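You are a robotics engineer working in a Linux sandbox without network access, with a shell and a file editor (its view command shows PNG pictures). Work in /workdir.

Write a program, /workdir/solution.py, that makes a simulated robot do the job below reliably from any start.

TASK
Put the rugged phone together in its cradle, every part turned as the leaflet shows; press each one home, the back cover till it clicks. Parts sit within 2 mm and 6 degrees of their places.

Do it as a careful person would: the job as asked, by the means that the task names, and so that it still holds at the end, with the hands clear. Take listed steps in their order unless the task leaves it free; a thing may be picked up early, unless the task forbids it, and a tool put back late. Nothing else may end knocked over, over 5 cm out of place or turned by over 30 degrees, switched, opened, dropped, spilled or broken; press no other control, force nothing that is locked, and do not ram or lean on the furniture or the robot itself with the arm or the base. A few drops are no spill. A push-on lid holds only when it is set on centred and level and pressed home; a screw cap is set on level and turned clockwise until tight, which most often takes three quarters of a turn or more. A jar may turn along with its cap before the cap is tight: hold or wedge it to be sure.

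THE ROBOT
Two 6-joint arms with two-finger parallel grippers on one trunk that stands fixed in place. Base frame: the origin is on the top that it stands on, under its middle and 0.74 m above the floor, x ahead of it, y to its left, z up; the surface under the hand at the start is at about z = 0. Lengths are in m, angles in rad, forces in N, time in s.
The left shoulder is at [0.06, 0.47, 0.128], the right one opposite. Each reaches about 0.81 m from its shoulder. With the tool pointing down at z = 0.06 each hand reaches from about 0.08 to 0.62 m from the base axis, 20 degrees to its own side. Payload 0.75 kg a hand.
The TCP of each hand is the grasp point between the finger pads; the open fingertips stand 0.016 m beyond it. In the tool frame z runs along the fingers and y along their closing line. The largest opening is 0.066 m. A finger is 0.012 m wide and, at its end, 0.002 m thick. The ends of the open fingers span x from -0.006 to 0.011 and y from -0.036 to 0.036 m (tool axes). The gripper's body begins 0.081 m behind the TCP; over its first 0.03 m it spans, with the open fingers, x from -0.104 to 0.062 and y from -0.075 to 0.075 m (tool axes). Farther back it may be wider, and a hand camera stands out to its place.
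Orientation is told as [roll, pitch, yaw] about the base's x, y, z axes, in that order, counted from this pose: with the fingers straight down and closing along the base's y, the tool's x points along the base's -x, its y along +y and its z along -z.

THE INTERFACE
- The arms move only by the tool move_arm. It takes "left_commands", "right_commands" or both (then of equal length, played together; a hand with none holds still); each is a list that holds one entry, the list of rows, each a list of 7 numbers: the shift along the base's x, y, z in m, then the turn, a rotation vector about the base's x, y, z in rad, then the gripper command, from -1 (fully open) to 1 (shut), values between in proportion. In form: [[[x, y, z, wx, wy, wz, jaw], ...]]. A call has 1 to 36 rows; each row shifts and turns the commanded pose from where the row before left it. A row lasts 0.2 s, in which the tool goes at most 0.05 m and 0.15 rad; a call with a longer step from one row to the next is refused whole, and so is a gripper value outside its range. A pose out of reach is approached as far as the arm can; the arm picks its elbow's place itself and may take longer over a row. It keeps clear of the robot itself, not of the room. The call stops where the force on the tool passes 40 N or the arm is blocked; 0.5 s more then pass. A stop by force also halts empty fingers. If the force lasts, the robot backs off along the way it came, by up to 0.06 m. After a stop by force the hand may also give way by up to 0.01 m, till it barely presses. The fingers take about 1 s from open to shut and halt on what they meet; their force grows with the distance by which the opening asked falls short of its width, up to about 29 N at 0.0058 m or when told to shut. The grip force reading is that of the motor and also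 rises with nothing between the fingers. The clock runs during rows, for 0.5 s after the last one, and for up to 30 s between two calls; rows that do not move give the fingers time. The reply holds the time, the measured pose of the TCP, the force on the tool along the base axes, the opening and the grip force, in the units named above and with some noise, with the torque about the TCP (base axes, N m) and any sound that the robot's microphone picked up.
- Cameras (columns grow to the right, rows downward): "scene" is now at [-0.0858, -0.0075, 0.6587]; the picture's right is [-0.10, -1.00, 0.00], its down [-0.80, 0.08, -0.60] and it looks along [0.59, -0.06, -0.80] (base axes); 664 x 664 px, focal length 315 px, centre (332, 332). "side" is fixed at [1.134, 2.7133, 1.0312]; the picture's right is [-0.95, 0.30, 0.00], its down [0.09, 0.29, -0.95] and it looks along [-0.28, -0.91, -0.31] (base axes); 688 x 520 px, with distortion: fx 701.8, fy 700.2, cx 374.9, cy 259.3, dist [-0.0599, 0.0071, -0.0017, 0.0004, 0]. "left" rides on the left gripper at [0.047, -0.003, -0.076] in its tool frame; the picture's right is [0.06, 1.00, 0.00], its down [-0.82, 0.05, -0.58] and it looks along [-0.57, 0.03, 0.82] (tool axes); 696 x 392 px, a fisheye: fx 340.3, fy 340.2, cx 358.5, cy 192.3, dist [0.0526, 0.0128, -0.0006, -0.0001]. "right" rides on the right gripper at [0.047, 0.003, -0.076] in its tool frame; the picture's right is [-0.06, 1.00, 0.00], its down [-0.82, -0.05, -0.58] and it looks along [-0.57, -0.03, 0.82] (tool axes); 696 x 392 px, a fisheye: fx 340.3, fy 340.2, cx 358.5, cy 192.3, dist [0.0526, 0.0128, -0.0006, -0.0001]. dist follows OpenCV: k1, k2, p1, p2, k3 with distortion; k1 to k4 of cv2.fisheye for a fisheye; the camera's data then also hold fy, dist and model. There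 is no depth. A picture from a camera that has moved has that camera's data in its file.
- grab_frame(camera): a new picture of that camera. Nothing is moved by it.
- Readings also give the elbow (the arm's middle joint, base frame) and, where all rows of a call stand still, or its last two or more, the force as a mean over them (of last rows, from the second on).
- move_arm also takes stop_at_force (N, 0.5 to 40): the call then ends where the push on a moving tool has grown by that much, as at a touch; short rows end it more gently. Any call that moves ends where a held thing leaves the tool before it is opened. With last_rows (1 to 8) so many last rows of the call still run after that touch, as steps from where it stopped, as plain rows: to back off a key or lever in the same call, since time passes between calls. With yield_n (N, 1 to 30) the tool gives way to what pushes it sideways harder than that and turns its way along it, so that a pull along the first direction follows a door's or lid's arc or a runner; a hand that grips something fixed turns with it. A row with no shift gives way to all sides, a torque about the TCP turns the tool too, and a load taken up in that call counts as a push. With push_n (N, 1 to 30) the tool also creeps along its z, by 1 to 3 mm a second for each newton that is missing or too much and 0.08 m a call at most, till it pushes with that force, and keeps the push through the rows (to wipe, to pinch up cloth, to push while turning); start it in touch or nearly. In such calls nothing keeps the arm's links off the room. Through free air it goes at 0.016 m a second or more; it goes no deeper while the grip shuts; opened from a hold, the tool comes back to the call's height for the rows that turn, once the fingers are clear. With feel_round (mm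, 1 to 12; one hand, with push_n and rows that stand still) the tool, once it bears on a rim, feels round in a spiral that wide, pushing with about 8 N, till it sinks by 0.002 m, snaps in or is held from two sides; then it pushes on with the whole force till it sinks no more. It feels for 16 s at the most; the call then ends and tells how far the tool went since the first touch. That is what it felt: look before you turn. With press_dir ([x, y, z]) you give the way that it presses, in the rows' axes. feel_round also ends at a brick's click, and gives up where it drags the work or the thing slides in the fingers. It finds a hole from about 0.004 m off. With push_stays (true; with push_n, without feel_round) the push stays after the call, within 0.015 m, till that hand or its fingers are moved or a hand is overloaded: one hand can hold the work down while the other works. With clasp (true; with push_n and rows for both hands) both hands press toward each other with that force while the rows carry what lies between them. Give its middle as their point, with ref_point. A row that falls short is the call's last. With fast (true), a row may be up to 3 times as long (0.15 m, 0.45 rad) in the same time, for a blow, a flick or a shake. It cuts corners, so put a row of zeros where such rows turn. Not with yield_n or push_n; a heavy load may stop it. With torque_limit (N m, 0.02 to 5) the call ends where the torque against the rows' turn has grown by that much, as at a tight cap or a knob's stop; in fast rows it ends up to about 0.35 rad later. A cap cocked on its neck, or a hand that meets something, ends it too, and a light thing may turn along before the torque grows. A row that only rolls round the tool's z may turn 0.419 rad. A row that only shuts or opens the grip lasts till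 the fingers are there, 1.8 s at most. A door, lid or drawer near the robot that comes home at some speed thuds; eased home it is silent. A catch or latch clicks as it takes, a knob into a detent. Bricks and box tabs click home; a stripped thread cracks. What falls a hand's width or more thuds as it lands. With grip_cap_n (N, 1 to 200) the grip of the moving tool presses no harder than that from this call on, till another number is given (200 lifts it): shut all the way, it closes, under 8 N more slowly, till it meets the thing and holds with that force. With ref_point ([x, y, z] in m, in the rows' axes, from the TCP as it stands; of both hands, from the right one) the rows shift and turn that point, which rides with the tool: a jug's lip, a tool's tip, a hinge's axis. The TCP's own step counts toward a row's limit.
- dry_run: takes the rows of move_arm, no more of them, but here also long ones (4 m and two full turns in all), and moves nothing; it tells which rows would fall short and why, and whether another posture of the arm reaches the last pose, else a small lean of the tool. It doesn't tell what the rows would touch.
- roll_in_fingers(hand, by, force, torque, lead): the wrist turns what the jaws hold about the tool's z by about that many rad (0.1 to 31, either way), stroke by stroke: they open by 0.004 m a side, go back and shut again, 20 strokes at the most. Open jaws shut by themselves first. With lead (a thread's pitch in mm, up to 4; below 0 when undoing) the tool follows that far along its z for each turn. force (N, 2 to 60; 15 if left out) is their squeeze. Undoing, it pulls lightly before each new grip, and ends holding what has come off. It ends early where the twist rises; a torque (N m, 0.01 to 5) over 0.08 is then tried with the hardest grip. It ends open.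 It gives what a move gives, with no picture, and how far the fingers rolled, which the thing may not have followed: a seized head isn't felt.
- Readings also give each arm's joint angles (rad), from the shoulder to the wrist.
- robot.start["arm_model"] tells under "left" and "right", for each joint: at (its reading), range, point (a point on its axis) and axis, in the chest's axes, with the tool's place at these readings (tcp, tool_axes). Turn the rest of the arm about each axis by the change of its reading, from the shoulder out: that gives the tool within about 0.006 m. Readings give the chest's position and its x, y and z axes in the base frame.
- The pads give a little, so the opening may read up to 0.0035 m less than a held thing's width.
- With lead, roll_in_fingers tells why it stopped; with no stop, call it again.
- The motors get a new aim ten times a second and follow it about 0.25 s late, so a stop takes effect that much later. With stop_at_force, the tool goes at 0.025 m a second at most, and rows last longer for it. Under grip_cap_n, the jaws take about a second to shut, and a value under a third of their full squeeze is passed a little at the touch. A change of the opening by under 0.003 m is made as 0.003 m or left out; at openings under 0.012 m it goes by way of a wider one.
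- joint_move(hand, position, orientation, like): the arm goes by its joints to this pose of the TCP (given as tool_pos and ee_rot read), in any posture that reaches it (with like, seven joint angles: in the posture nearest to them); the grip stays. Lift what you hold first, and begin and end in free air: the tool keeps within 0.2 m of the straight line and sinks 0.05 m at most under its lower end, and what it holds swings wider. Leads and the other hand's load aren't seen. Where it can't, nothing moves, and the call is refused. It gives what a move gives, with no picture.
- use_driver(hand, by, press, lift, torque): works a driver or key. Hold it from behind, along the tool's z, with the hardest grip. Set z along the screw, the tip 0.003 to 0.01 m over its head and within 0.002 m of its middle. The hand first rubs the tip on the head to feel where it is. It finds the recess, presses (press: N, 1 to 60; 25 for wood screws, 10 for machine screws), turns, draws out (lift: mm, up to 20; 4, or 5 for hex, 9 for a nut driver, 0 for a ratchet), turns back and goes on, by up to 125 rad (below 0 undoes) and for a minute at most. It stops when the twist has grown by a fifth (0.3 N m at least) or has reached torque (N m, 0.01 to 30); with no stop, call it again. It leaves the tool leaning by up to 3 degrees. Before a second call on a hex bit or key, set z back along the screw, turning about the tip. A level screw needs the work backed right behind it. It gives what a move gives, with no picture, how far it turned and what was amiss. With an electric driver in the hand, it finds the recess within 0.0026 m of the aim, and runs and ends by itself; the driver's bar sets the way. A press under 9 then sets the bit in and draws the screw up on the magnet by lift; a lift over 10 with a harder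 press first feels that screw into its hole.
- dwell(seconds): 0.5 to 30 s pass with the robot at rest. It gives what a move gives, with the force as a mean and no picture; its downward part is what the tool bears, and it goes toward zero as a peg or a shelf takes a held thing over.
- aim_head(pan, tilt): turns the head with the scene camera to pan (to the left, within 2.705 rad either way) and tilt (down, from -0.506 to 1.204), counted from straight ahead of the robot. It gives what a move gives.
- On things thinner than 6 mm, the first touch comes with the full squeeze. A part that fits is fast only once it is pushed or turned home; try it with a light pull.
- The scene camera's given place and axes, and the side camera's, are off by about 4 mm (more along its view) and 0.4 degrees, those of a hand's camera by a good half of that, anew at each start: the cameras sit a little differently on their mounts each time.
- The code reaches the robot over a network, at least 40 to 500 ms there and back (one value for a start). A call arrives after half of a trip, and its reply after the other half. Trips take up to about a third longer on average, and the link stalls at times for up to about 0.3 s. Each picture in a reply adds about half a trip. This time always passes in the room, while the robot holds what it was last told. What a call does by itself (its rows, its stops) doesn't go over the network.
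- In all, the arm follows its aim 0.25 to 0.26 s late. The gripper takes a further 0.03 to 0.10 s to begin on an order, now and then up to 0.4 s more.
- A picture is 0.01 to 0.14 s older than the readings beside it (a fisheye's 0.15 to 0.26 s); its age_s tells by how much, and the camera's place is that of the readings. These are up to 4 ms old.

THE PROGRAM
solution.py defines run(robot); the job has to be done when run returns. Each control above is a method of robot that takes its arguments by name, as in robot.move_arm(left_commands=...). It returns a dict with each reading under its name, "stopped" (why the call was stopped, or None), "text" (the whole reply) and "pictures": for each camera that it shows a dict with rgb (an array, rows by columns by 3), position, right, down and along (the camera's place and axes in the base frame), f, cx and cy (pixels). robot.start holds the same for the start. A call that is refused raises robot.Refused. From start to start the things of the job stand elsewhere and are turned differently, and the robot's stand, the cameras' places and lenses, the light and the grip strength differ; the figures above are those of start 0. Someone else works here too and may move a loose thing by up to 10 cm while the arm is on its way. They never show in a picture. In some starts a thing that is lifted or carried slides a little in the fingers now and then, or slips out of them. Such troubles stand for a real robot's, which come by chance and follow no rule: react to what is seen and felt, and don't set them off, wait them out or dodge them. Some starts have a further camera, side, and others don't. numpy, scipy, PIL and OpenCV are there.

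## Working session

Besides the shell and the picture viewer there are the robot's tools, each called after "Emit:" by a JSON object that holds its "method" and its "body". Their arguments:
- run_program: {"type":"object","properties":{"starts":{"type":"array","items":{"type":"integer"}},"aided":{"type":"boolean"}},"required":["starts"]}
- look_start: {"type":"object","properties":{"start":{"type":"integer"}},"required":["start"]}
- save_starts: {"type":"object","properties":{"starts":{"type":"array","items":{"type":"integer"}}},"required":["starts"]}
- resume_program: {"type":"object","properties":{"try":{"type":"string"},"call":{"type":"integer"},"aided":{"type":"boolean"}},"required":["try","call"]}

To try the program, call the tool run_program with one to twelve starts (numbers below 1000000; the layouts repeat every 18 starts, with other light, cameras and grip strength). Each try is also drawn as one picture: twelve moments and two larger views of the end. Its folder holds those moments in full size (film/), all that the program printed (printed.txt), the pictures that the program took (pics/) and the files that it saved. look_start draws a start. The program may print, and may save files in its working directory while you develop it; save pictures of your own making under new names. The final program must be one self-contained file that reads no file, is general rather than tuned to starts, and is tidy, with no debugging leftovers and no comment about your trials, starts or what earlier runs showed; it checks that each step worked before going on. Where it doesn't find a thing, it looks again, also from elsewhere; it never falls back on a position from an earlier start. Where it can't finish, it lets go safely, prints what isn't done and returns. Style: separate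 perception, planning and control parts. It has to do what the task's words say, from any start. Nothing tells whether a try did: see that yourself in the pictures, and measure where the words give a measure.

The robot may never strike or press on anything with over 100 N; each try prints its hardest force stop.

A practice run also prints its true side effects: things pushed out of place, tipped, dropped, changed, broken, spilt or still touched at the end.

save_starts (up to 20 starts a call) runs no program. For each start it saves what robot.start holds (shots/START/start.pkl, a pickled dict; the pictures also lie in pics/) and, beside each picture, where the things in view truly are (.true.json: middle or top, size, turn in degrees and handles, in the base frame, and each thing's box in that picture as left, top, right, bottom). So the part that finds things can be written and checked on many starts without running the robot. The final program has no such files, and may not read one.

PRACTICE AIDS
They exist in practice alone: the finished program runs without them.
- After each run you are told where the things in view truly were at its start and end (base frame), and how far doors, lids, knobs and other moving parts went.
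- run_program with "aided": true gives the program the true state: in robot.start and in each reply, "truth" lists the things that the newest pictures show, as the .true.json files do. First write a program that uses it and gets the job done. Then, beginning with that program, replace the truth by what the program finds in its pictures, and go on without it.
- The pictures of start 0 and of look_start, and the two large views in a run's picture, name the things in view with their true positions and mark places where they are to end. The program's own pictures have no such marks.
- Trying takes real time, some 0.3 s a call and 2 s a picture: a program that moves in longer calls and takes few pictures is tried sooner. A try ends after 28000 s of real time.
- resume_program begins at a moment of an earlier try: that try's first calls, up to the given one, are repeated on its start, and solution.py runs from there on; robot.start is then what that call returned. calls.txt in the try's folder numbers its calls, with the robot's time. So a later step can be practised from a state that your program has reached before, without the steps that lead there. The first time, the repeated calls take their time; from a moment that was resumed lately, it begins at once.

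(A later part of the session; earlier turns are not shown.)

```bash
cd /workdir; cat src/g_*.py src/h_*.py
```

```text
# ======================================================================================
# Planning
# ======================================================================================


def downward(x, y, z, yaw=0.0, tilt=0.0):
    """Fingertips pointing down. At yaw 0 they close along x, with the camera on the robot's side."""
    axes = np.array([(0, -1, 0), (-1, 0, 0), (0, 0, -1)], float).T
    return make_pose((x, y, z), rotation((0, 0, yaw)) @ axes @ rotation((0, tilt, 0)))


def posture(model, pose):
    """The joint angles for a pose of the fingertips, and how awkward they are; infinite if out of reach."""
    joints = model.solve(pose, model.chain.rest)
    joints[5] = wrapped(joints[5])
    tips, _, points = model.forward(joints)
    shoulder, elbow, wrist = points[[1, 2, 4]]
    stretch = np.linalg.norm(wrist - shoulder) / (np.linalg.norm(elbow - shoulder) + np.linalg.norm(wrist - elbow))
    margin = np.min(np.abs(joints[:, None] - model.chain.limits))
    inside = np.all((model.chain.limits[:, 0] < joints) & (joints < model.chain.limits[:, 1]))
    if not inside or margin < 0.15 or stretch > 0.985 or np.linalg.norm(step_between(tips, pose)) > 0.5:
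        return joints, np.inf
    return joints, (max(0.0, stretch - 0.92) / 0.02) ** 2 + (joints[5] / 2) ** 2


def holds(part):
    """Ways to hold a part, as poses of the fingertips in its frame, each with a cost."""
    for yaw in np.pi * (np.array([0, 1]) + part.grip_axis / 2):
        for tilt in (0, 4, -4, 8, -8, 13, -13, 19, -19, 26, -26):
            height = part.grip_height + 5 * abs(np.sin(np.radians(tilt)))
            yield downward(0, 0, height, yaw, np.radians(tilt)), (tilt / 5) ** 2


def seat_for(part, pose):
    """The part's pose in the phone that takes the least turn from where it lies."""
    return level_pose(*part.seat, yaw_of(pose) - wrapped(yaw_of(pose), 2 * np.pi / max(1, part.symmetry)))


def plan_grasp(arms, part, pose):
    """The arm and the hold with which a part is best taken from a pose to its seat."""
    seat, best = seat_for(part, pose), (np.inf, None, None)
    for hold, cost in sorted(holds(part), key=lambda option: option[1]):
        for arm in arms:
            if cost < best[0]:
                total = cost + sum(posture(arm.model, shifted(place @ hold, z=20))[1] for place in (pose, seat))
                best = min(best, (total, arm, hold), key=lambda option: option[0])
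    return best[1:]


# ======================================================================================
# Control
# ======================================================================================

FULL_OPENING = 66.0


class Play:
    """Each joint sticks within a band around its aim. This tracks the band and the aim's place in it."""
    WIDTH = np.array([4.0, 13.0, 7.0, 3.0, 1.5, 5.0]) / 1000
    JITTER = np.array([0.8, 1.2, 1.5, 1.0, 3.0, 1.5]) / 1000

    def __init__(self):
        self.slack, self.width = np.zeros(6), self.WIDTH.copy()
        self.covariance = np.array([np.diag([width, 0.3 * width]) ** 2 for width in self.WIDTH])

    def forget(self):
        self.slack[:] = 0.0
        self.covariance[:, 0, 0], self.covariance[:, 0, 1], self.covariance[:, 1, 0] = (3 * self.WIDTH) ** 2, 0.0, 0.0

    def update(self, aimed, moved, last_run):
        """last_run is how far each joint was meant to go since it last turned back."""
        self.slack += aimed - moved
        self.covariance[:, 0, 0] += (0.05 * np.abs(moved).max()) ** 2 + 0.0004 ** 2
        self.covariance[:, 1, 1] += (0.01 * self.WIDTH) ** 2
        for joint in range(6):
            side = np.sign(last_run[joint])
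            if not (abs(last_run[joint]) > 0.01 or side * moved[joint] > 0.001):
                side = np.sign(self.slack[joint])
                if abs(self.slack[joint]) < self.width[joint]:
                    continue
            row, covariance = np.array([1.0, -side]), self.covariance[joint]
            gain = covariance @ row / (row @ covariance @ row + self.JITTER[joint] ** 2)
            change = gain * (side * self.width[joint] - self.slack[joint])
            self.slack[joint] += change[0]
            self.width[joint] += change[1]
            covariance -= np.outer(gain, row @ covariance)
        self.width = np.clip(self.width, 0.4 * self.WIDTH, 2.0 * self.WIDTH)
        self.slack = np.clip(self.slack, -self.width, self.width)


class Arm:
    """One arm, steered by the pose of the point between its fingertips."""

    def __init__(self, robot, name, base):
        self.robot, self.name, self.side = robot, name, -1 if name == "left" else 1
        self.chain = Chain(robot.start["arm_model"][name], np.array(robot.start["chest position"]))
        self.play, self.jaw = Play(), -1.0
        self.read(robot.start)
        tips = self.chain.forward(self.joints)[0] @ TIP
        self.model = HandModel(self.chain, base, inverse(tips) @ camera_pose(robot.start["pictures"][name]))

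    def read(self, reply):
        own = {key[len(self.name) + 1:]: value for key, value in reply.items() if key.startswith(self.name)}
        axes = Rotation.from_euler("xyz", own["ee_rot"]).as_matrix() * (-1, 1, -1)
        self.joints = self.chain.solve(make_pose(1000 * np.array(own["tool_pos"]), axes),
                                       np.array(own["joint angles"])[Chain.JOINTS])
        self.opening, self.reply = 1000 * own["grip_width"], reply

    @property
    def tips(self):
        return self.model.forward(self.joints)[0]

    def send(self, steps, **options):
        rows = [[*(float(v) for v in np.r_[step[:3] / 1000, step[3:]]), self.jaw] for step in steps]
        self.read(self.robot.move_arm(**{self.name + "_commands": [rows]}, **options))

    def follow(self, targets, rest=1):
        """Goes through joint targets, a row each, taking up the play wherever a joint turns back."""
        start, place, slack = self.joints, self.joints, self.play.slack
        aims, last_run = [place + slack], np.zeros(6)
        for target in targets:
            way = np.where(abs(target - place) > 0.002, target - place, 0.0)
            last_run = np.where(way * last_run < 0, way, last_run + way)
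            place, slack = place + way, np.where(way != 0, np.sign(way) * self.play.width, slack)
            aims.append(place + slack)
        poses = [self.chain.forward(aim)[0] for aim in aims]
        self.send([step_between(*pair) for pair in zip(poses, poses[1:])] + [np.zeros(6)] * rest)
        self.play.update(aims[-1] - aims[0], self.joints - start, last_run)

    def line(self, joints, step, pace):
        """Joint targets along a straight step, easing in and out, up to so many millimetres apart."""
        start, targets = self.model.forward(joints)[0], [joints]
        count = int(1.5 * max(np.linalg.norm(step[:3]), 250 * np.linalg.norm(step[3:])) / pace) + 2
        for phase in np.arange(1, count + 1) / count:
            targets.append(self.model.solve(nudged(start, step * phase ** 2 * (3 - 2 * phase)), targets[-1]))
        return targets[1:]

    def move(self, target, pace=25.0, rest=1):
        """Goes straight to a pose, turning the long way round where the wrist would meet its limit."""
        step = self.miss(target)
        targets = self.line(self.joints, step, pace)
        if abs(targets[-1][5]) > np.pi:
            step[3:] -= 2 * np.pi * unit(step[3:])
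            targets = self.line(self.joints, step, pace)
        for batch in np.array_split(targets, len(targets) // 32 + 1):
            self.follow(batch, rest)

    def miss(self, target):
        return step_between(self.tips, target)

    def shift(self, way):
        """A small step without turning, which the arm makes most evenly. It takes up the waist's play."""
        start = self.joints
        tool, axes, points = self.chain.forward(start)
        slopes = twists(axes, points, tool[:3, 3])
        step = np.r_[tool[:3, :3] @ self.tips[:3, :3].T @ way, 0, 0, 0]
        wanted = np.linalg.solve(slopes, step)
        sideways = twists(axes, points, points[4])[:3, 0]
        if abs(wanted[0]) > 0.0004:
            step[:3] += sideways * 0.8 * (np.sign(wanted[0]) * self.play.width[0] - self.play.slack[0])
        self.send([step / 2] * 2)
        self.play.update(np.linalg.solve(slopes, step), self.joints - start, wanted)

    def glide(self, target, within=0.4):
        """Sinks to a pose in ever shorter steps, steering sideways on the way."""
        for _ in range(14):
            miss = self.miss(target)[:3]
            if miss[2] > -within:
                break
            self.shift(np.r_[0.8 * miss[:2], max(-5.0, 0.45 * miss[2] - 0.3)])
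        return self.miss(target)

    def open_to(self, opening):
        self.jaw = float(np.clip(1 - 2 * opening / FULL_OPENING, -1, 1))
        self.send([np.zeros(6)] * 3)

    def push(self, force, seconds=4.0, **options):
        """Presses straight down."""
        self.send([np.zeros(6)] * int(5 * seconds), push_n=force, **options)
        self.play.forget()

    def picture(self):
        return self.robot.grab_frame(camera=self.name)["pictures"][self.name]

    def look(self):
        """A new view from the hand, and the covariance of its pose."""
        pose, covariance = self.model.camera(self.joints)
        return hand_view(self.picture(), pose, self.model.mount, self.opening), covariance
```

```bash
cd /workdir; cat src/j_*.py dev/hook.py dev/x5.py
```

```text
# ======================================================================================
# The job
# ======================================================================================

CARRY = 36.0
CALIBRATION_POSES = ((0, 0, 55, 0), (70, 20, 55, 0), (40, 0, 60, 1.4), (70, -10, 60, -1.4))
SURVEY_POSES = ((170, -60, 170), (260, 0, 170), (200, 100, 170), (70, 80, 160))


class Setback(Exception):
    """A step that did not work out and may be tried again."""


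class Job:
    def __init__(self, robot):
        self.robot = robot
        picture = robot.start["pictures"]["scene"]
        _, cradle = search(View(picture, camera_pose(picture)), CRADLE, (300, 0), (400, 600), 0.0)
        base = inverse(level_pose(*cradle[:3, 3], wrapped(yaw_of(cradle) + np.pi / 2, np.pi) - np.pi / 2))
        self.arms = [Arm(robot, name, base) for name in ("left", "right")]
        self.places, self.seated = {}, {}

    def solids(self):
        return [(pose, part.size) for part, pose in {**self.places, **self.seated}.items()]

    def park(self, arm):
        arm.move(downward(arm.side * 330, 0, 180))

    def calibrate(self, arm):
        arm.move(downward(0, -15, 130))
        shots = []
        for opening in (16, 40, FULL_OPENING):
            arm.open_to(opening)
            shots.append((arm.picture(), arm.opening))
        arm.model.mount = fit_mount(shots, arm.model.mount).pose
        pose, covariance = arm.model.camera(arm.joints)
        arm.model.learn(arm.joints, first_camera_fit(hand_view(shots[-1][0], pose, arm.model.mount, arm.opening), covariance))
        for x, y, z, yaw in CALIBRATION_POSES:
            arm.move(downward(arm.side * x, y, z, arm.side * yaw), rest=2)
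            self.look(arm)

    def look(self, arm, solids=()):
        """A view from the hand. Whatever it shows of the cradle goes into the arm's calibration."""
        view, covariance = arm.look()
        fit = fit_camera(view, covariance, [*self.solids(), *solids])
        if fit.seen > 15 and fit.agreement > 0.6:
            arm.model.learn(arm.joints, fit)
        note("look", arm.name, "seen %.0f %.2f" % (fit.seen, fit.agreement), step_between(view.pose, fit.pose) * DEG)
        return view.at(arm.model.camera(arm.joints)[0])

    def survey(self, arm):
        views = []
        for x, y, z in SURVEY_POSES:
            arm.move(downward(arm.side * x, y, z), rest=2)
            views.append(self.look(arm))
        return views

    def prepare(self):
        for arm in self.arms:
            self.park(arm)
        views = []
        for arm in self.arms:
            self.calibrate(arm)
            views += self.survey(arm)
            self.park(arm)
        self.places = find_parts(views, PARTS)

    def pick(self, part):
        pose = self.places.pop(part)
        arm, hold = plan_grasp(self.arms, part, pose)
        for other in self.arms:
            if other is not arm and other.tips[2, 3] < 150:
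                self.park(other)
        width = part.size[part.grip_axis]
        arm.jaw = float(np.clip(1 - 2 * (width + 14) / FULL_OPENING, -1, 1))
        note("pick", part.name, arm.name, hold[:3, 2], hold[:3, 0])
        arm.move(shifted(pose @ hold, z=40), rest=2)
        views = [self.look(arm)]
        likeness, pose = search(views[0], part, pose[:3, 3], (20, 20), pose[2, 3])
        fit = fit_part(views, part, pose, spread((2, 2, 0.3), (0.1, 0.1, 4)))
        note("first", likeness, fit.seen, fit.agreement, fit.pose[:3, 3], np.degrees(yaw_of(fit.pose)))
        pose = fit.pose
        arm.move(shifted(pose @ hold, z=18), pace=8)
        note("glide", arm.glide(shifted(pose @ hold, z=part.size[2] - part.grip_height + 2), 1.0) * DEG)
        views.append(self.look(arm))
        fit = fit_part(views, part, pose, spread((1, 1, 0.3), (0.1, 0.1, 2)))
        note("second", fit.seen, fit.agreement, fit.pose[:3, 3], np.degrees(yaw_of(fit.pose)))
        pose = fit.pose
        note("glide", arm.glide(pose @ hold) * DEG)
        arm.open_to(0)
        note("grip", arm.opening, width, arm.miss(pose @ hold) * DEG)
        tips = arm.tips
        held = inverse(tips) @ pose
        held[1, 3] = inverse(hold)[1, 3]
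        held[:3, :3] = hold[:3, :3].T
        arm.move(shifted(tips, z=CARRY - pose[2, 3]), pace=8, rest=2)
        held = self.check_hold(arm, part, held)
        return arm, held, seat_for(part, pose)

    def check_hold(self, arm, part, held):
        view = self.look(arm, [(arm.tips @ held, part.size)]).at(arm.model.mount)
        fit = fit_part([view], part, held, spread((1.0, 0.3, 0.5), (0.5, 2.0, 0.5)))
        note("hold", fit.seen, fit.agreement, fit.pose[:3, 3], step_between(held, fit.pose) * DEG)
        overlay(view, part, fit.pose)
        return fit.pose

    def place(self, arm, part, held, seat):
        arm.move(shifted(seat @ inverse(held), z=CARRY - seat[2, 3]))
        arm.move(shifted(seat @ inverse(held), z=12), pace=8, rest=2)
        held = self.check_hold(arm, part, held)
        target = seat @ inverse(held)
        note("glide", arm.glide(shifted(target, z=3)) * DEG)
        for _ in range(4):
            miss = arm.miss(target)
            arm.shift(np.r_[0.8 * miss[:2], -1.3])
            note("sink", arm.miss(target) * DEG, arm.reply[arm.name + "_force"])
        for force in (5, 12, 20):
            arm.push(force)
            note("push", force, arm.miss(target) * DEG, arm.reply[arm.name + "_mean force"], extra(arm.reply))
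        self.check_hold(arm, part, held)
        arm.open_to(part.size[part.grip_axis] + 4)
        note("released", arm.opening, arm.miss(target) * DEG, extra(arm.reply))
        arm.move(shifted(target, z=30), pace=8, rest=2)
        view = self.look(arm, [(seat, part.size)])
        fit = fit_part([view], part, seat, spread((1.5, 1.5, 0.3), (0.2, 0.2, 3)))
        note("seated", fit.seen, fit.agreement, step_between(seat, fit.pose) * DEG, true_pose(self, part, seat))
        overlay(view, part, fit.pose)
        self.seated[part] = seat




# ---- dev hook
import pickle as _pickle, time as _time, traceback as _tb
np.set_printoptions(suppress=True, linewidth=200, precision=2)
DEG = np.array([1, 1, 1, 57.3, 57.3, 57.3])
class Spy:
    def __init__(s, r): s.r, s.start, s.Refused, s.log, s.n, s.truth = r, r.start, r.Refused, [], 0, r.start.get('truth')
    def __getattr__(s, name):
        if name.startswith('__') or 'r' not in s.__dict__: raise AttributeError(name)
        def call(**k):
            rep = getattr(s.r, name)(**k); s.n += 1
            if rep.get('truth'): s.truth = rep['truth']
            s.log.append((name, k, rep)); return rep
        return call
    def __getstate__(s): return {}
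    def save(s): _pickle.dump(s.log, open('log.pkl', 'wb'))
LOG = open('notes.txt', 'a'); SPY = []
def note(*a):
    print(SPY[0].n if SPY else '', *[round(float(v), 2) if isinstance(v, (float, np.floating)) else v for v in a], file=LOG, flush=True)
def extra(rep):
    return [l for l in rep['text'].split('\n') if not l.startswith(('left_', 'right_', 'time', 'chest', 'head', 'left joints', 'right joints'))], rep['stopped']
_N = {'phone main board': 'main board', 'rugged battery': 'battery'}
def true_pose(job, part, ref=None):
    T = {_N.get(t['name'], t['name']): t for t in (job.robot.truth or [])}
    if part.name not in T: return None
    t = T[part.name]; o = job.robot.origin
    P = level_pose(-(t['centre'][1] - o[1]) * 1000, (t['centre'][0] - o[0]) * 1000, t['foot_top_z'][0] * 1000, np.radians(t['yaw'] + 90))
    return (P if ref is None else (step_between(ref, P) * DEG)[[0, 1, 2, 5]], 'tilt', t['tilt'])
def overlay(view, part, pose):
    e = part_edges(part, apply(inverse(pose), view.position)).placed(pose); p = view.project(e.points); ok = view.shows(p)
    c = view.project(apply(pose, (0, 0, 4))); r = int(max(60, abs(p - c).max() * 1.3)); k = 180 / r
    im = cv2.warpAffine(view.image.astype(np.uint8), np.array([[-k, 0, 180 + k * c[0]], [0, -k, 180 + k * c[1]]]), (360, 360), flags=cv2.INTER_CUBIC)
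    for q, o in zip(180 - k * (p - c), ok): cv2.circle(im, tuple(np.round(q * 8).astype(int).tolist()), 6, (0, 255, 0) if o else (255, 0, 0), -1, cv2.LINE_AA, 3)
    n = SPY[0].n if SPY else 0; cv2.putText(im, str(n), (3, 14), 0, .5, (255, 255, 0)); cv2.imwrite('ov%04d.png' % n, im[..., ::-1])
def begin(robot):
    robot = Spy(robot); SPY.append(robot)
    robot.origin = ([t['centre'] for t in robot.truth or [] if t['name'] == 'phone frame'] or [None])[0]
    return robot
def _register():
    import sys, types
    m = sys.modules['sol'] = types.ModuleType('sol')
    for k, v in list(globals().items()):
        if isinstance(v, type) and v.__module__ in (__name__, 'sol'): v.__module__ = 'sol'; setattr(m, k, v)
def checkpoint(job, extra=None):
    _register(); _pickle.dump((job, job.robot.n, job.robot.origin, extra), open('cp%d.pkl' % job.robot.n, 'wb')); note('CHECKPOINT')
def restore(robot, path):
    _register(); job, n, origin, ex = _pickle.load(open(path, 'rb')); job.robot = robot; robot.n = n; robot.origin = origin
    for a in job.arms: a.robot = robot
    return job, ex
def run(robot):
    robot = begin(robot)
    try:
        job = Job(robot); job.prepare(); checkpoint(job)
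        for part in PARTS[:6]:
            arm, held, seat = job.pick(part); checkpoint(job, (held, seat)); job.place(arm, part, held, seat); checkpoint(job)
    except Exception: print(_tb.format_exc())
    robot.save()
```

```bash
cd /workdir; cat src/c_*.py src/d_*.py src/e_*.py src/f_*.py
```

```text
# ======================================================================================
# Perception: cameras and edges
# ======================================================================================


class View:
    """A picture with its lens, placed in the world."""

    def __init__(self, picture, pose):
        self.picture, self.pose = picture, pose
        self.image = np.asarray(picture["rgb"], np.float32)
        self.focal = np.array([picture["f"], picture.get("fy", picture["f"])])
        self.centre = np.array([picture["cx"], picture["cy"]])
        self.fisheye = picture.get("model") == "fisheye"
        self.distortion = np.array(picture.get("dist", np.zeros(5)), float)
        self.clear = np.zeros(self.image.shape[:2], np.uint8)
        self.clear[4:-4, 4:-4] = 1

    @property
    def position(self):
        return self.pose[:3, 3]

    def at(self, pose):
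        view = View.__new__(View)
        view.__dict__.update(self.__dict__, pose=pose)
        return view

    def project(self, points):
        local = (np.asarray(points, float) - self.position) @ self.pose[:3, :3]
        k = self.distortion
        if self.fisheye:
            radius = np.hypot(local[..., 0], local[..., 1]) + 1e-9
            angle = np.arctan2(radius, local[..., 2])
            s = np.minimum(angle, 1.6) ** 2
            scale = angle * (1 + s * (k[0] + s * (k[1] + s * (k[2] + s * k[3])))) / radius
        else:
            depth = np.maximum(local[..., 2], 1.0)
            s = np.minimum((local[..., 0] ** 2 + local[..., 1] ** 2) / depth ** 2, 2.0)
            scale = (1 + s * (k[0] + s * (k[1] + s * k[4]))) / depth
        return local[..., :2] * scale[..., None] * self.focal + self.centre

    def sample(self, pixels, image=None):
        pixels = np.asarray(pixels, np.float32)
        grid = pixels.reshape(len(pixels), -1, 2)
        values = cv2.remap(self.image if image is None else image, grid, None, cv2.INTER_LINEAR)
        return values.reshape(pixels.shape[:-1] + values.shape[2:])

    def shows(self, pixels):
        return self.sample(pixels, self.clear) > 0

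    def hide(self, outline):
        """Marks what lies behind a closed outline in space as unseen."""
        corners = np.asarray(outline, float)
        points = np.linspace(corners, np.roll(corners, -1, 0), 12, axis=1).reshape(-1, 3)
        pixels = [self.project(points).round().astype(np.int32)]
        cv2.fillPoly(self.clear, pixels, 0)
        cv2.polylines(self.clear, pixels, True, 0, 7)

    def flatten(self, plane, size, scale):
        """The picture laid onto a plane around its origin, and which pixels of that are seen."""
        x, y = (np.arange(-int(s * scale / 2), int(s * scale / 2) + 1) / scale for s in size)
        grid = np.stack(np.broadcast_arrays(x[None], y[:, None], 0.0), -1)
        pixels = self.project(apply(plane, grid))
        return self.sample(pixels), self.shows(pixels)


@dataclass
class Edges:
    """Points on edges. contrast is the colour's change outwards, or zero where any will do."""
    points: np.ndarray
    tangents: np.ndarray
    outwards: np.ndarray
    contrast: np.ndarray
    weights: np.ndarray

    @staticmethod
    def along(start, end, outwards, contrast=(0, 0, 0), weight=1.0, pitch=1.2, margin=0.8):
        start, end = np.array(start, float), np.array(end, float)
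        length, tangent = np.linalg.norm(end - start), unit(end - start)
        count = max(1, int((length - 2 * margin) / pitch))
        reach = margin + (np.arange(count) + 0.5) / count * (length - 2 * margin)
        return Edges(start + reach[:, None] * tangent, *(np.tile(np.array(v, float), (count, 1))
                     for v in (tangent, outwards, contrast)), np.full(count, weight))

    @staticmethod
    def join(pieces):
        return Edges(*(np.concatenate(column) for column in zip(*(vars(p).values() for p in pieces))))

    def __getitem__(self, chosen):
        return Edges(*(column[chosen] for column in vars(self).values()))

    def placed(self, pose):
        turn = pose[:3, :3].T
        return Edges(apply(pose, self.points), self.tangents @ turn, self.outwards @ turn,
                     self.contrast, self.weights)


def behind(view, points, solids):
    """Which points are hidden by a solid, given as the pose of its foot and its size."""
    hidden = np.zeros(len(points), bool)
    for pose, size in solids:
        local = inverse(pose)
        eye, half = apply(local, view.position), np.array(size[:2]) / 2 + 1.0
        way = apply(local, points) - eye + 1e-9
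        near, far = (np.r_[-half, 0.0] - eye) / way, (np.r_[half, size[2] + 0.5] - eye) / way
        enters, leaves = np.minimum(near, far).max(1), np.maximum(near, far).min(1)
        hidden |= (enters < leaves) & (enters < 1)
    return hidden


def trace(view, edges, reach):
    """Seeks each edge within so many pixels: where it lies, its normal, and whether it is there."""
    pixels = view.project(edges.points)
    tangents = unit(view.project(edges.points + 0.1 * edges.tangents) - pixels)
    normals = tangents[:, ::-1] * (1, -1)
    normals *= np.sign(((view.project(edges.points + 0.1 * edges.outwards) - pixels) * normals).sum(1))[:, None]
    across = np.arange(-reach - 2.5, reach + 2.51, 0.25)
    strip = (pixels[:, None, None] + normals[:, None, None] * across[:, None, None]
             + tangents[:, None, None] * np.array([-1.5, -0.5, 0.5, 1.5])[:, None])
    slope = 4 * gaussian_filter1d(view.sample(strip).mean(2), 2.5, axis=1, order=1)
    directed = np.einsum("nsc,nc->ns", slope, unit(edges.contrast))
    strength = np.where(edges.contrast.any(1)[:, None], directed, np.linalg.norm(slope, axis=2))
    peaks = (strength > np.roll(strength, 1, 1)) & (strength >= np.roll(strength, -1, 1)) & (abs(across) <= reach)
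    rating = np.where(peaks, strength, 0) * np.exp(-(across / reach) ** 2)
    rows, best = np.arange(len(pixels)), np.clip(rating.argmax(1), 1, len(across) - 2)
    before, top, after = (strength[rows, best + k] for k in (-1, 0, 1))
    offsets = across[best] + 0.125 * (before - after) / np.minimum(before - 2 * top + after, -1e-6)
    found = (rating[rows, best] > 0) & (top > 5.0)
    return pixels + normals * np.clip(offsets, -reach, reach)[:, None], normals, found


@dataclass
class Fit:
    """A fitted pose, what the pictures alone tell about it, and how much of the model they show."""
    pose: np.ndarray
    covariance: np.ndarray
    information: np.ndarray
    pull: np.ndarray
    seen: float
    agreement: float


def fit_edges(scene, pose, covariance, reaches, moves_camera=False):
    """Moves a pose until edges lie on those in the pictures; scene(pose) lists views with their edges."""
    prior, stiffness = pose, np.linalg.inv(covariance)
    sign = -1.0 if moves_camera else 1.0
    for reach in reaches:
        matches, expected, start = [], 0.0, pose
        for view, edges in scene(pose):
            edges = edges[view.shows(view.project(edges.points))] if len(edges.points) else edges
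            if len(edges.points):
                targets, normals, found = trace(view, edges, reach)
                matches.append((view, edges[found], targets[found], normals[found]))
                expected += edges.weights.sum()
        for _ in range(4):
            information, pull, agreeing = np.zeros((6, 6)), np.zeros(6), 0.0
            change = pose @ inverse(start)
            for view, edges, targets, normals in matches:
                view = view.at(change @ view.pose) if moves_camera else view
                points = edges.points if moves_camera else apply(change, edges.points)
                pixels = view.project(points[:, None] + np.r_[np.zeros((1, 3)), 0.01 * np.eye(3)])
                misses = np.einsum("nkp,np->nk", targets[:, None] - pixels, normals)
                miss, slopes = misses[:, 0], (misses[:, :1] - misses[:, 1:]) / 0.01
                slopes = sign * np.c_[slopes, np.cross(points - pose[:3, 3], slopes)]
                weights = edges.weights / (1 + (4 * miss / reach) ** 2) / (0.45 * reach) ** 2
                information += slopes.T @ (slopes * weights[:, None])
                pull += slopes.T @ (weights * miss)
                agreeing += edges.weights[abs(miss) < 0.9].sum()
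            step = np.linalg.solve(information + stiffness, pull + stiffness @ step_between(pose, prior))
            pose, pull = nudged(pose, step), pull - information @ step
    return Fit(pose, np.linalg.inv(information + stiffness), information, pull, expected,
               agreeing / max(expected, 1e-6))


# ======================================================================================
# Perception: parts, cradle and fingers
# ======================================================================================

DOWN = np.array([0.0, 0.0, -1.0])
SIDES = ((1, 0, 0), (-1, 0, 0), (0, 1, 0), (0, -1, 0))


def side_of(shape, outwards, z):
    """The ends of one side of a rectangle at a height."""
    half = np.array([shape.length, shape.width, 0]) / 2
    middle, way = np.array([shape.x, shape.y, z]) + half * outwards, half * (1 - np.abs(outwards))
    return middle - way, middle + way


def facing(eye, point, outwards):
    """How far an upright face is turned to the eye: the tangent of the slant at which it shows."""
    return (eye - point) @ outwards / (eye[2] - point[2])


def part_edges(part, eye):
    """A part's edges in its own frame as they show from the eye, trusted by how sharp they are."""
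    pieces = []
    pitch = max(1.2, part.body.length / 60)
    for shape in part.shapes:
        if shape.round:
            angles = np.linspace(0, 2 * np.pi, int(np.pi * shape.length / pitch), endpoint=False)
            outwards = np.c_[np.cos(angles), np.sin(angles), 0 * angles]
            points = outwards * shape.length / 2 + (shape.x, shape.y, shape.top)
            crease = shape.raised & (((eye - points) * outwards).sum(1) > 0)
            pieces.append(Edges(points, np.cross(outwards, DOWN), outwards, 0 * points, np.where(crease, 0.3, 1.0)))
            continue
        margin = 9.0 if shape.length > 100 else 0.8
        for outwards in SIDES:
            start, end = side_of(shape, outwards, shape.top)
            if np.linalg.norm(end - start) < 3:
                continue
            slant = facing(eye, start, outwards) if shape.raised else -1.0
            pieces.append(Edges.along(start, end, outwards, weight=0.15 if slant > 0 else 1.0, pitch=pitch, margin=margin))
            if shape is part.body and slant > 0.25:
                pieces.append(Edges.along(*side_of(shape, outwards, 0.2), outwards, weight=0.4, pitch=pitch, margin=margin))
    return Edges.join(pieces)


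def bar_edges(eye):
    """The tops of the cradle's four white bars."""
    pieces = []
    for bar in BARS:
        for outwards in SIDES:
            start, end = side_of(bar, outwards, bar.top)
            crease = facing(eye, start, outwards) > 0
            if crease or np.dot(outwards, (bar.x, bar.y, 0)) >= 0:
                pieces.append(Edges.along(start, end, outwards, (-1, 0, 0), 0.4 if crease else 1.0, 2.5, 1.2))
    return Edges.join(pieces)


@lru_cache(maxsize=None)
def pad_edges():
    return Edges.join([Edges.along(*side_of(pad, outwards, pad.top), outwards, (-1, 0, 1), 0.7, 1.4, 0.5)
                       for pad in PADS for outwards in SIDES])


def frame_edges(eye):
    """The phone frame's outline beside the bars, and its gold pads."""
    pieces = []
    for outwards in SIDES:
        axis = 1 if outwards[0] else 0
        start, _ = side_of(CRADLE.body, outwards, LEDGE)
        if facing(eye, start, outwards) > 0:
            start = start + (0, 0, -3.8) - 0.1 * np.array(outwards)
        for span in ((27, 34), (-27, -34)) if axis else ((50, 77), (-50, -77)):
            ends = np.array([start, start])
            ends[:, axis] = span
            pieces.append(Edges.along(*ends, outwards, (0, 0, 1), 0.3, 2.5, 0))
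    return Edges.join(pieces + [pad_edges()])


def mat_colour(image):
    pixels = image[::3, ::3].reshape(-1, 3)
    red, green, blue = pixels.T
    bluish = (blue > 1.35 * red + 4) & (green > 1.15 * red) & (blue > green) & (blue < 1.7 * green)
    return np.median(pixels[bluish], axis=0) if bluish.sum() > 200 else np.array(MAT)


def features(image, mat):
    """At half the resolution: how each pixel's colour differs from the mat's, and how its edge runs."""
    logs = np.log(cv2.GaussianBlur(image, (0, 0), 1.0) + 12) - np.log(np.float32(mat) + 12)
    red, green, blue = cv2.split(logs)
    hue = cv2.merge([red - blue, 2.0 * (green - 0.4 * red - 0.6 * blue)])
    strength = np.linalg.norm(hue, axis=2, keepdims=True)
    tint = np.dstack([hue / np.sqrt(strength + 0.05), 0.3 * green])
    dx, dy = (cv2.Sobel(logs, cv2.CV_32F, 1 - k, k, scale=0.125) for k in (0, 1))
    run = np.dstack([(dx * dx - dy * dy).sum(2), 2 * (dx * dy).sum(2)])
    run /= (dx * dx + dy * dy).sum(2, keepdims=True) + 0.07 ** 2
    return cv2.pyrDown(tint), cv2.pyrDown(run)


@lru_cache(maxsize=None)
def template(part, yaw, scale):
    """The features of a part seen from above with a rim of mat, and the mask of the two."""
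    extent = np.max([(abs(s.x) + s.length / 2, abs(s.y) + s.width / 2) for s in part.shapes], axis=0) + 2.5 / scale
    half = int(np.linalg.norm(extent) * scale) + 1
    steps = np.arange(-4 * half, 4 * half + 1) / (4 * scale)
    x = steps[None] * np.cos(yaw) + steps[:, None] * np.sin(yaw)
    y = steps[:, None] * np.cos(yaw) - steps[None] * np.sin(yaw)
    image = np.full(x.shape + (3,), MAT, np.float32)
    for shape in part.shapes:
        u, v = abs(x - shape.x) / shape.length, abs(y - shape.y) / shape.width
        image[(np.hypot(u, v) if shape.round else np.maximum(u, v)) < 0.5] = shape.colour
    mask = np.float32((abs(x) < extent[0]) & (abs(y) < extent[1]))[::4, ::4]
    return [layer * mask[..., None] for layer in features(cv2.pyrDown(image), MAT)], mask


def search(view, part, centre, size, foot=RISER_TOP, yaws=None, fineness=1.0):
    """Where in a level window the picture is most like the part: the likeness, up to 1, and the pose."""
    span = np.linalg.norm(part.size[:2])
    scale = float(np.clip(60 / span, 0.45, 1.5)) * fineness
    if yaws is None:
        count = int(np.ceil(max(56, span * 0.8) * fineness ** 2 / part.symmetry)) if part.symmetry else 1
        yaws = np.arange(count) * 2 * np.pi / max(1, part.symmetry) / count
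    window = np.array(size) + 1.2 * span + 12 / scale
    image, seen = view.flatten(level_pose(*centre[:2], foot + part.body.top), window, 2 * scale)
    seen = np.float32(cv2.pyrDown(np.float32(seen)) > 0.95)
    layers = [layer * seen[..., None] for layer in features(image, mat_colour(view.image))]
    energies, best = [(layer ** 2).sum(2) for layer in layers], (0.0, None)
    for yaw in yaws:
        drawn, mask = template(part, float(yaw), scale)
        likeness = 0.0
        for layer, energy, model in zip(layers, energies, drawn):
            own = (model ** 2).sum(2)
            shown = cv2.matchTemplate(seen, own, cv2.TM_CCORR)
            likeness += cv2.matchTemplate(layer, model, cv2.TM_CCORR) / (
                cv2.matchTemplate(energy, mask, cv2.TM_CCORR) + 0.75 * shown + 0.25 * own.sum())
        _, top, _, pixel = cv2.minMaxLoc(likeness)
        if top > best[0]:
            offset = (np.array(pixel) + len(mask) // 2 - (np.array(image.shape[1::-1]) - 1) / 4) / scale
            best = (top, level_pose(*(np.array(centre[:2]) + offset), foot, yaw))
    return best


# ======================================================================================
# Perception: the robot's own hands
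# ======================================================================================

TIP = make_pose((3.5, 0, 16))
FINGER_OUTLINE = np.array([(-5, 0, 0), (5, 0, 0), (5, 1.7, 0), (14, 21.5, -45), (14.5, 150, -46),
                           (-200, 150, -60), (-200, 8, -80), (-30, 7, -70)])
FINGER_EDGES = (((4.95, -0.07, 0), (-9.9, 0, 0), (0, -1, 0)),
                ((4.95, 1.68, 0), (4.8, 10.46, -24), (1, 0, 0)),
                ((-4.95, -0.07, 0), (-8.66, 2.4, -24), (-1, 0, 0)))


def camera_pose(picture):
    return make_pose(1000 * np.array(picture["position"]),
                     orthonormal([picture[axis] for axis in ("right", "down", "along")]))


def finger_edges(opening):
    """The dark fingers' silhouette, in the frame of the point between their tips."""
    pieces = []
    for mirror in np.array([(1, 1, 1), (1, -1, 1)]):
        for start, way, outwards in FINGER_EDGES:
            start = np.add(start, (0, opening / 2, 0))
            pieces.append(Edges.along(start * mirror, (start + way) * mirror, outwards * mirror, (1, 1, 1), margin=2.0))
    return Edges.join(pieces)


def fit_mount(shots, nominal):
    """The camera's pose from the fingertips, by pictures of the fingers at several openings."""
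    views = [(View(picture, nominal), finger_edges(opening)) for picture, opening in shots]
    return fit_edges(lambda pose: [(view.at(pose), edges) for view, edges in views],
                     nominal, spread(3.0, 0.3), (24, 16, 10, 6, 3, 2), moves_camera=True)


class HandModel(Linkage):
    """Where the fingertips truly are in the world at given joint readings, learnt from sightings.

    It holds an offset and a first harmonic for each joint, and a step each for the base and the tool.
    """
    SIGMA = np.r_[[0.05] * 6, [0.005] * 12, 8, 8, 2, 0.005, 0.005, 0.03, 1, 1, 1, 0.005, 0.005, 0.005]

    def __init__(self, chain, base, mount):
        self.chain, self.base, self.mount = chain, base, mount
        self.values, self.covariance = np.zeros(30), np.diag(self.SIGMA ** 2)
        self.sightings = []

    def harmonics(self, joints):
        bend = joints - self.chain.rest
        return np.array([np.ones(6), np.sin(bend), np.cos(bend) - 1])

    def forward(self, joints):
        tool, axes, points = self.chain.forward(joints + (self.values[:18].reshape(3, 6) * self.harmonics(joints)).sum(0))
        base = nudged(self.base, self.values[18:24])
        return base @ tool @ nudged(TIP, self.values[24:]), axes @ base[:3, :3].T, apply(base, points)

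    def linearised(self, joints):
        """The camera's pose, how it changes with the values, and the scatter that no model takes away."""
        tips, axes, points = self.forward(joints)
        camera = tips @ self.mount
        by_joint = twists(axes, points, camera[:3, 3])
        slopes = [by_joint * factor for factor in self.harmonics(joints)]
        for turn, origin in ((np.eye(3), self.base[:3, 3] + self.values[18:21]), (tips[:3, :3], tips[:3, 3])):
            slopes += [np.r_[turn, np.zeros((3, 3))], twists(turn.T, origin, camera[:3, 3])]
        return camera, np.hstack(slopes), by_joint @ by_joint.T * 0.0007 ** 2 + spread(0.1, 0.02)

    def camera(self, joints):
        """The camera's pose and the covariance of that."""
        camera, slopes, scatter = self.linearised(joints)
        return camera, slopes @ self.covariance @ slopes.T + scatter

    def learn(self, joints, fit):
        """Adds a fit of the camera's pose and solves for all values anew."""
        self.sightings.append((joints, fit))
        for _ in range(3):
            information, pull = np.diag(self.SIGMA ** -2.0), -self.values / self.SIGMA ** 2
            for joints, fit in self.sightings:
                camera, slopes, scatter = self.linearised(joints)
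                gain = slopes.T @ np.linalg.inv(np.eye(6) + fit.information @ scatter)
                information += gain @ fit.information @ slopes
                pull += gain @ (fit.information @ step_between(camera, fit.pose) + fit.pull)
            self.covariance = np.linalg.inv(information)
            self.values = self.values + self.covariance @ pull


def hand_view(picture, pose, mount, opening):
    """A hand camera's view with the fingers masked out."""
    view = View(picture, pose)
    for side in (1, -1):
        view.hide(apply(pose @ inverse(mount), (FINGER_OUTLINE + (0, opening / 2, 0)) * (1, side, 1)))
    return view


def fit_camera(view, covariance, solids=()):
    """Places a view by the cradle and the phone's frame, as far as the solids leave them in sight."""
    def scene(pose):
        edges = Edges.join([bar_edges(pose[:3, 3]), frame_edges(pose[:3, 3])])
        placed = view.at(pose)
        return [(placed, edges[~behind(placed, edges.points, solids)])]

    doubt = np.sqrt(np.trace(covariance[:3, :3])) * view.focal[0] / np.linalg.norm(view.position)
    reaches = [reach for reach in (12, 8, 6) if reach < 3 * doubt] + [4, 2.5, 2]
    return fit_edges(scene, view.pose, 2 * covariance, reaches, moves_camera=True)


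def first_camera_fit(view, covariance):
    """Places a view that may be far off: finds the cradle in it, then fits its edges."""
    _, cradle = search(view, CRADLE, (0, 0), (110, 110), 0.0, np.radians(np.arange(-12, 13, 2)))
    return fit_camera(view if cradle is None else view.at(inverse(cradle) @ view.pose), covariance)


def pad_agreement(view):
    """How much of the gold pads' outline lies where it is expected."""
    edges = pad_edges()
    edges = edges[view.shows(view.project(edges.points))]
    targets, _, found = trace(view, edges, 3)
    return np.sum(found & (np.linalg.norm(targets - view.project(edges.points), axis=1) < 1.0)) / (len(found) + 1)


def outline(part, pose, margin=0.0):
    half = part.size[:2] / 2 + margin
    return apply(pose, [(x * half[0], y * half[1], part.body.top) for x, y in ((1, 1), (-1, 1), (-1, -1), (1, -1))])


def best_match(views, part):
    """The place in all the views that is most like the part: the likeness and the pose."""
    foot = MAT_TOP if part is COVER else RISER_TOP
    best = (0.0, None)
    for view in views:
        centre = view.position + view.pose[:3, 2] * (1, 1, 0) * 0.75 * view.position[2]
        likeness, pose = search(view, part, centre, view.position[2] * np.array([1.3, 0.85]), foot, fineness=0.6)
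        if likeness > 0.4:
            best = max(best, search(view, part, pose[:3, 3], (8, 8), foot), key=lambda match: match[0])
    return best


def find_parts(views, parts, taken=()):
    """The poses of those parts that the views show. The surest match goes first and claims its place."""
    views = [view.at(view.pose) for view in views]
    for view in views:
        view.clear = view.clear.copy()
        for part, pose in taken:
            view.hide(outline(part, pose))
    matches, found = {part: best_match(views, part) for part in parts}, {}
    while matches:
        part = max(matches, key=lambda candidate: matches[candidate][0])
        likeness, pose = matches.pop(part)
        if likeness < 0.45:
            break
        found[part] = pose
        for view in views:
            view.hide(outline(part, pose))
        for other, (_, rival) in matches.items():
            if rival is not None and np.all(abs(apply(inverse(pose), rival[:3, 3])[:2]) < part.size[:2] / 2 + 3):
                matches[other] = best_match(views, other)
    return found


def fit_part(views, part, pose, covariance, reaches=(6, 4, 2.5, 2)):
    """Fits a part's edges in some views."""
    return fit_edges(lambda pose: [(view, part_edges(part, apply(inverse(pose), view.position)).placed(pose))
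                                   for view in views], pose, covariance, reaches)
```

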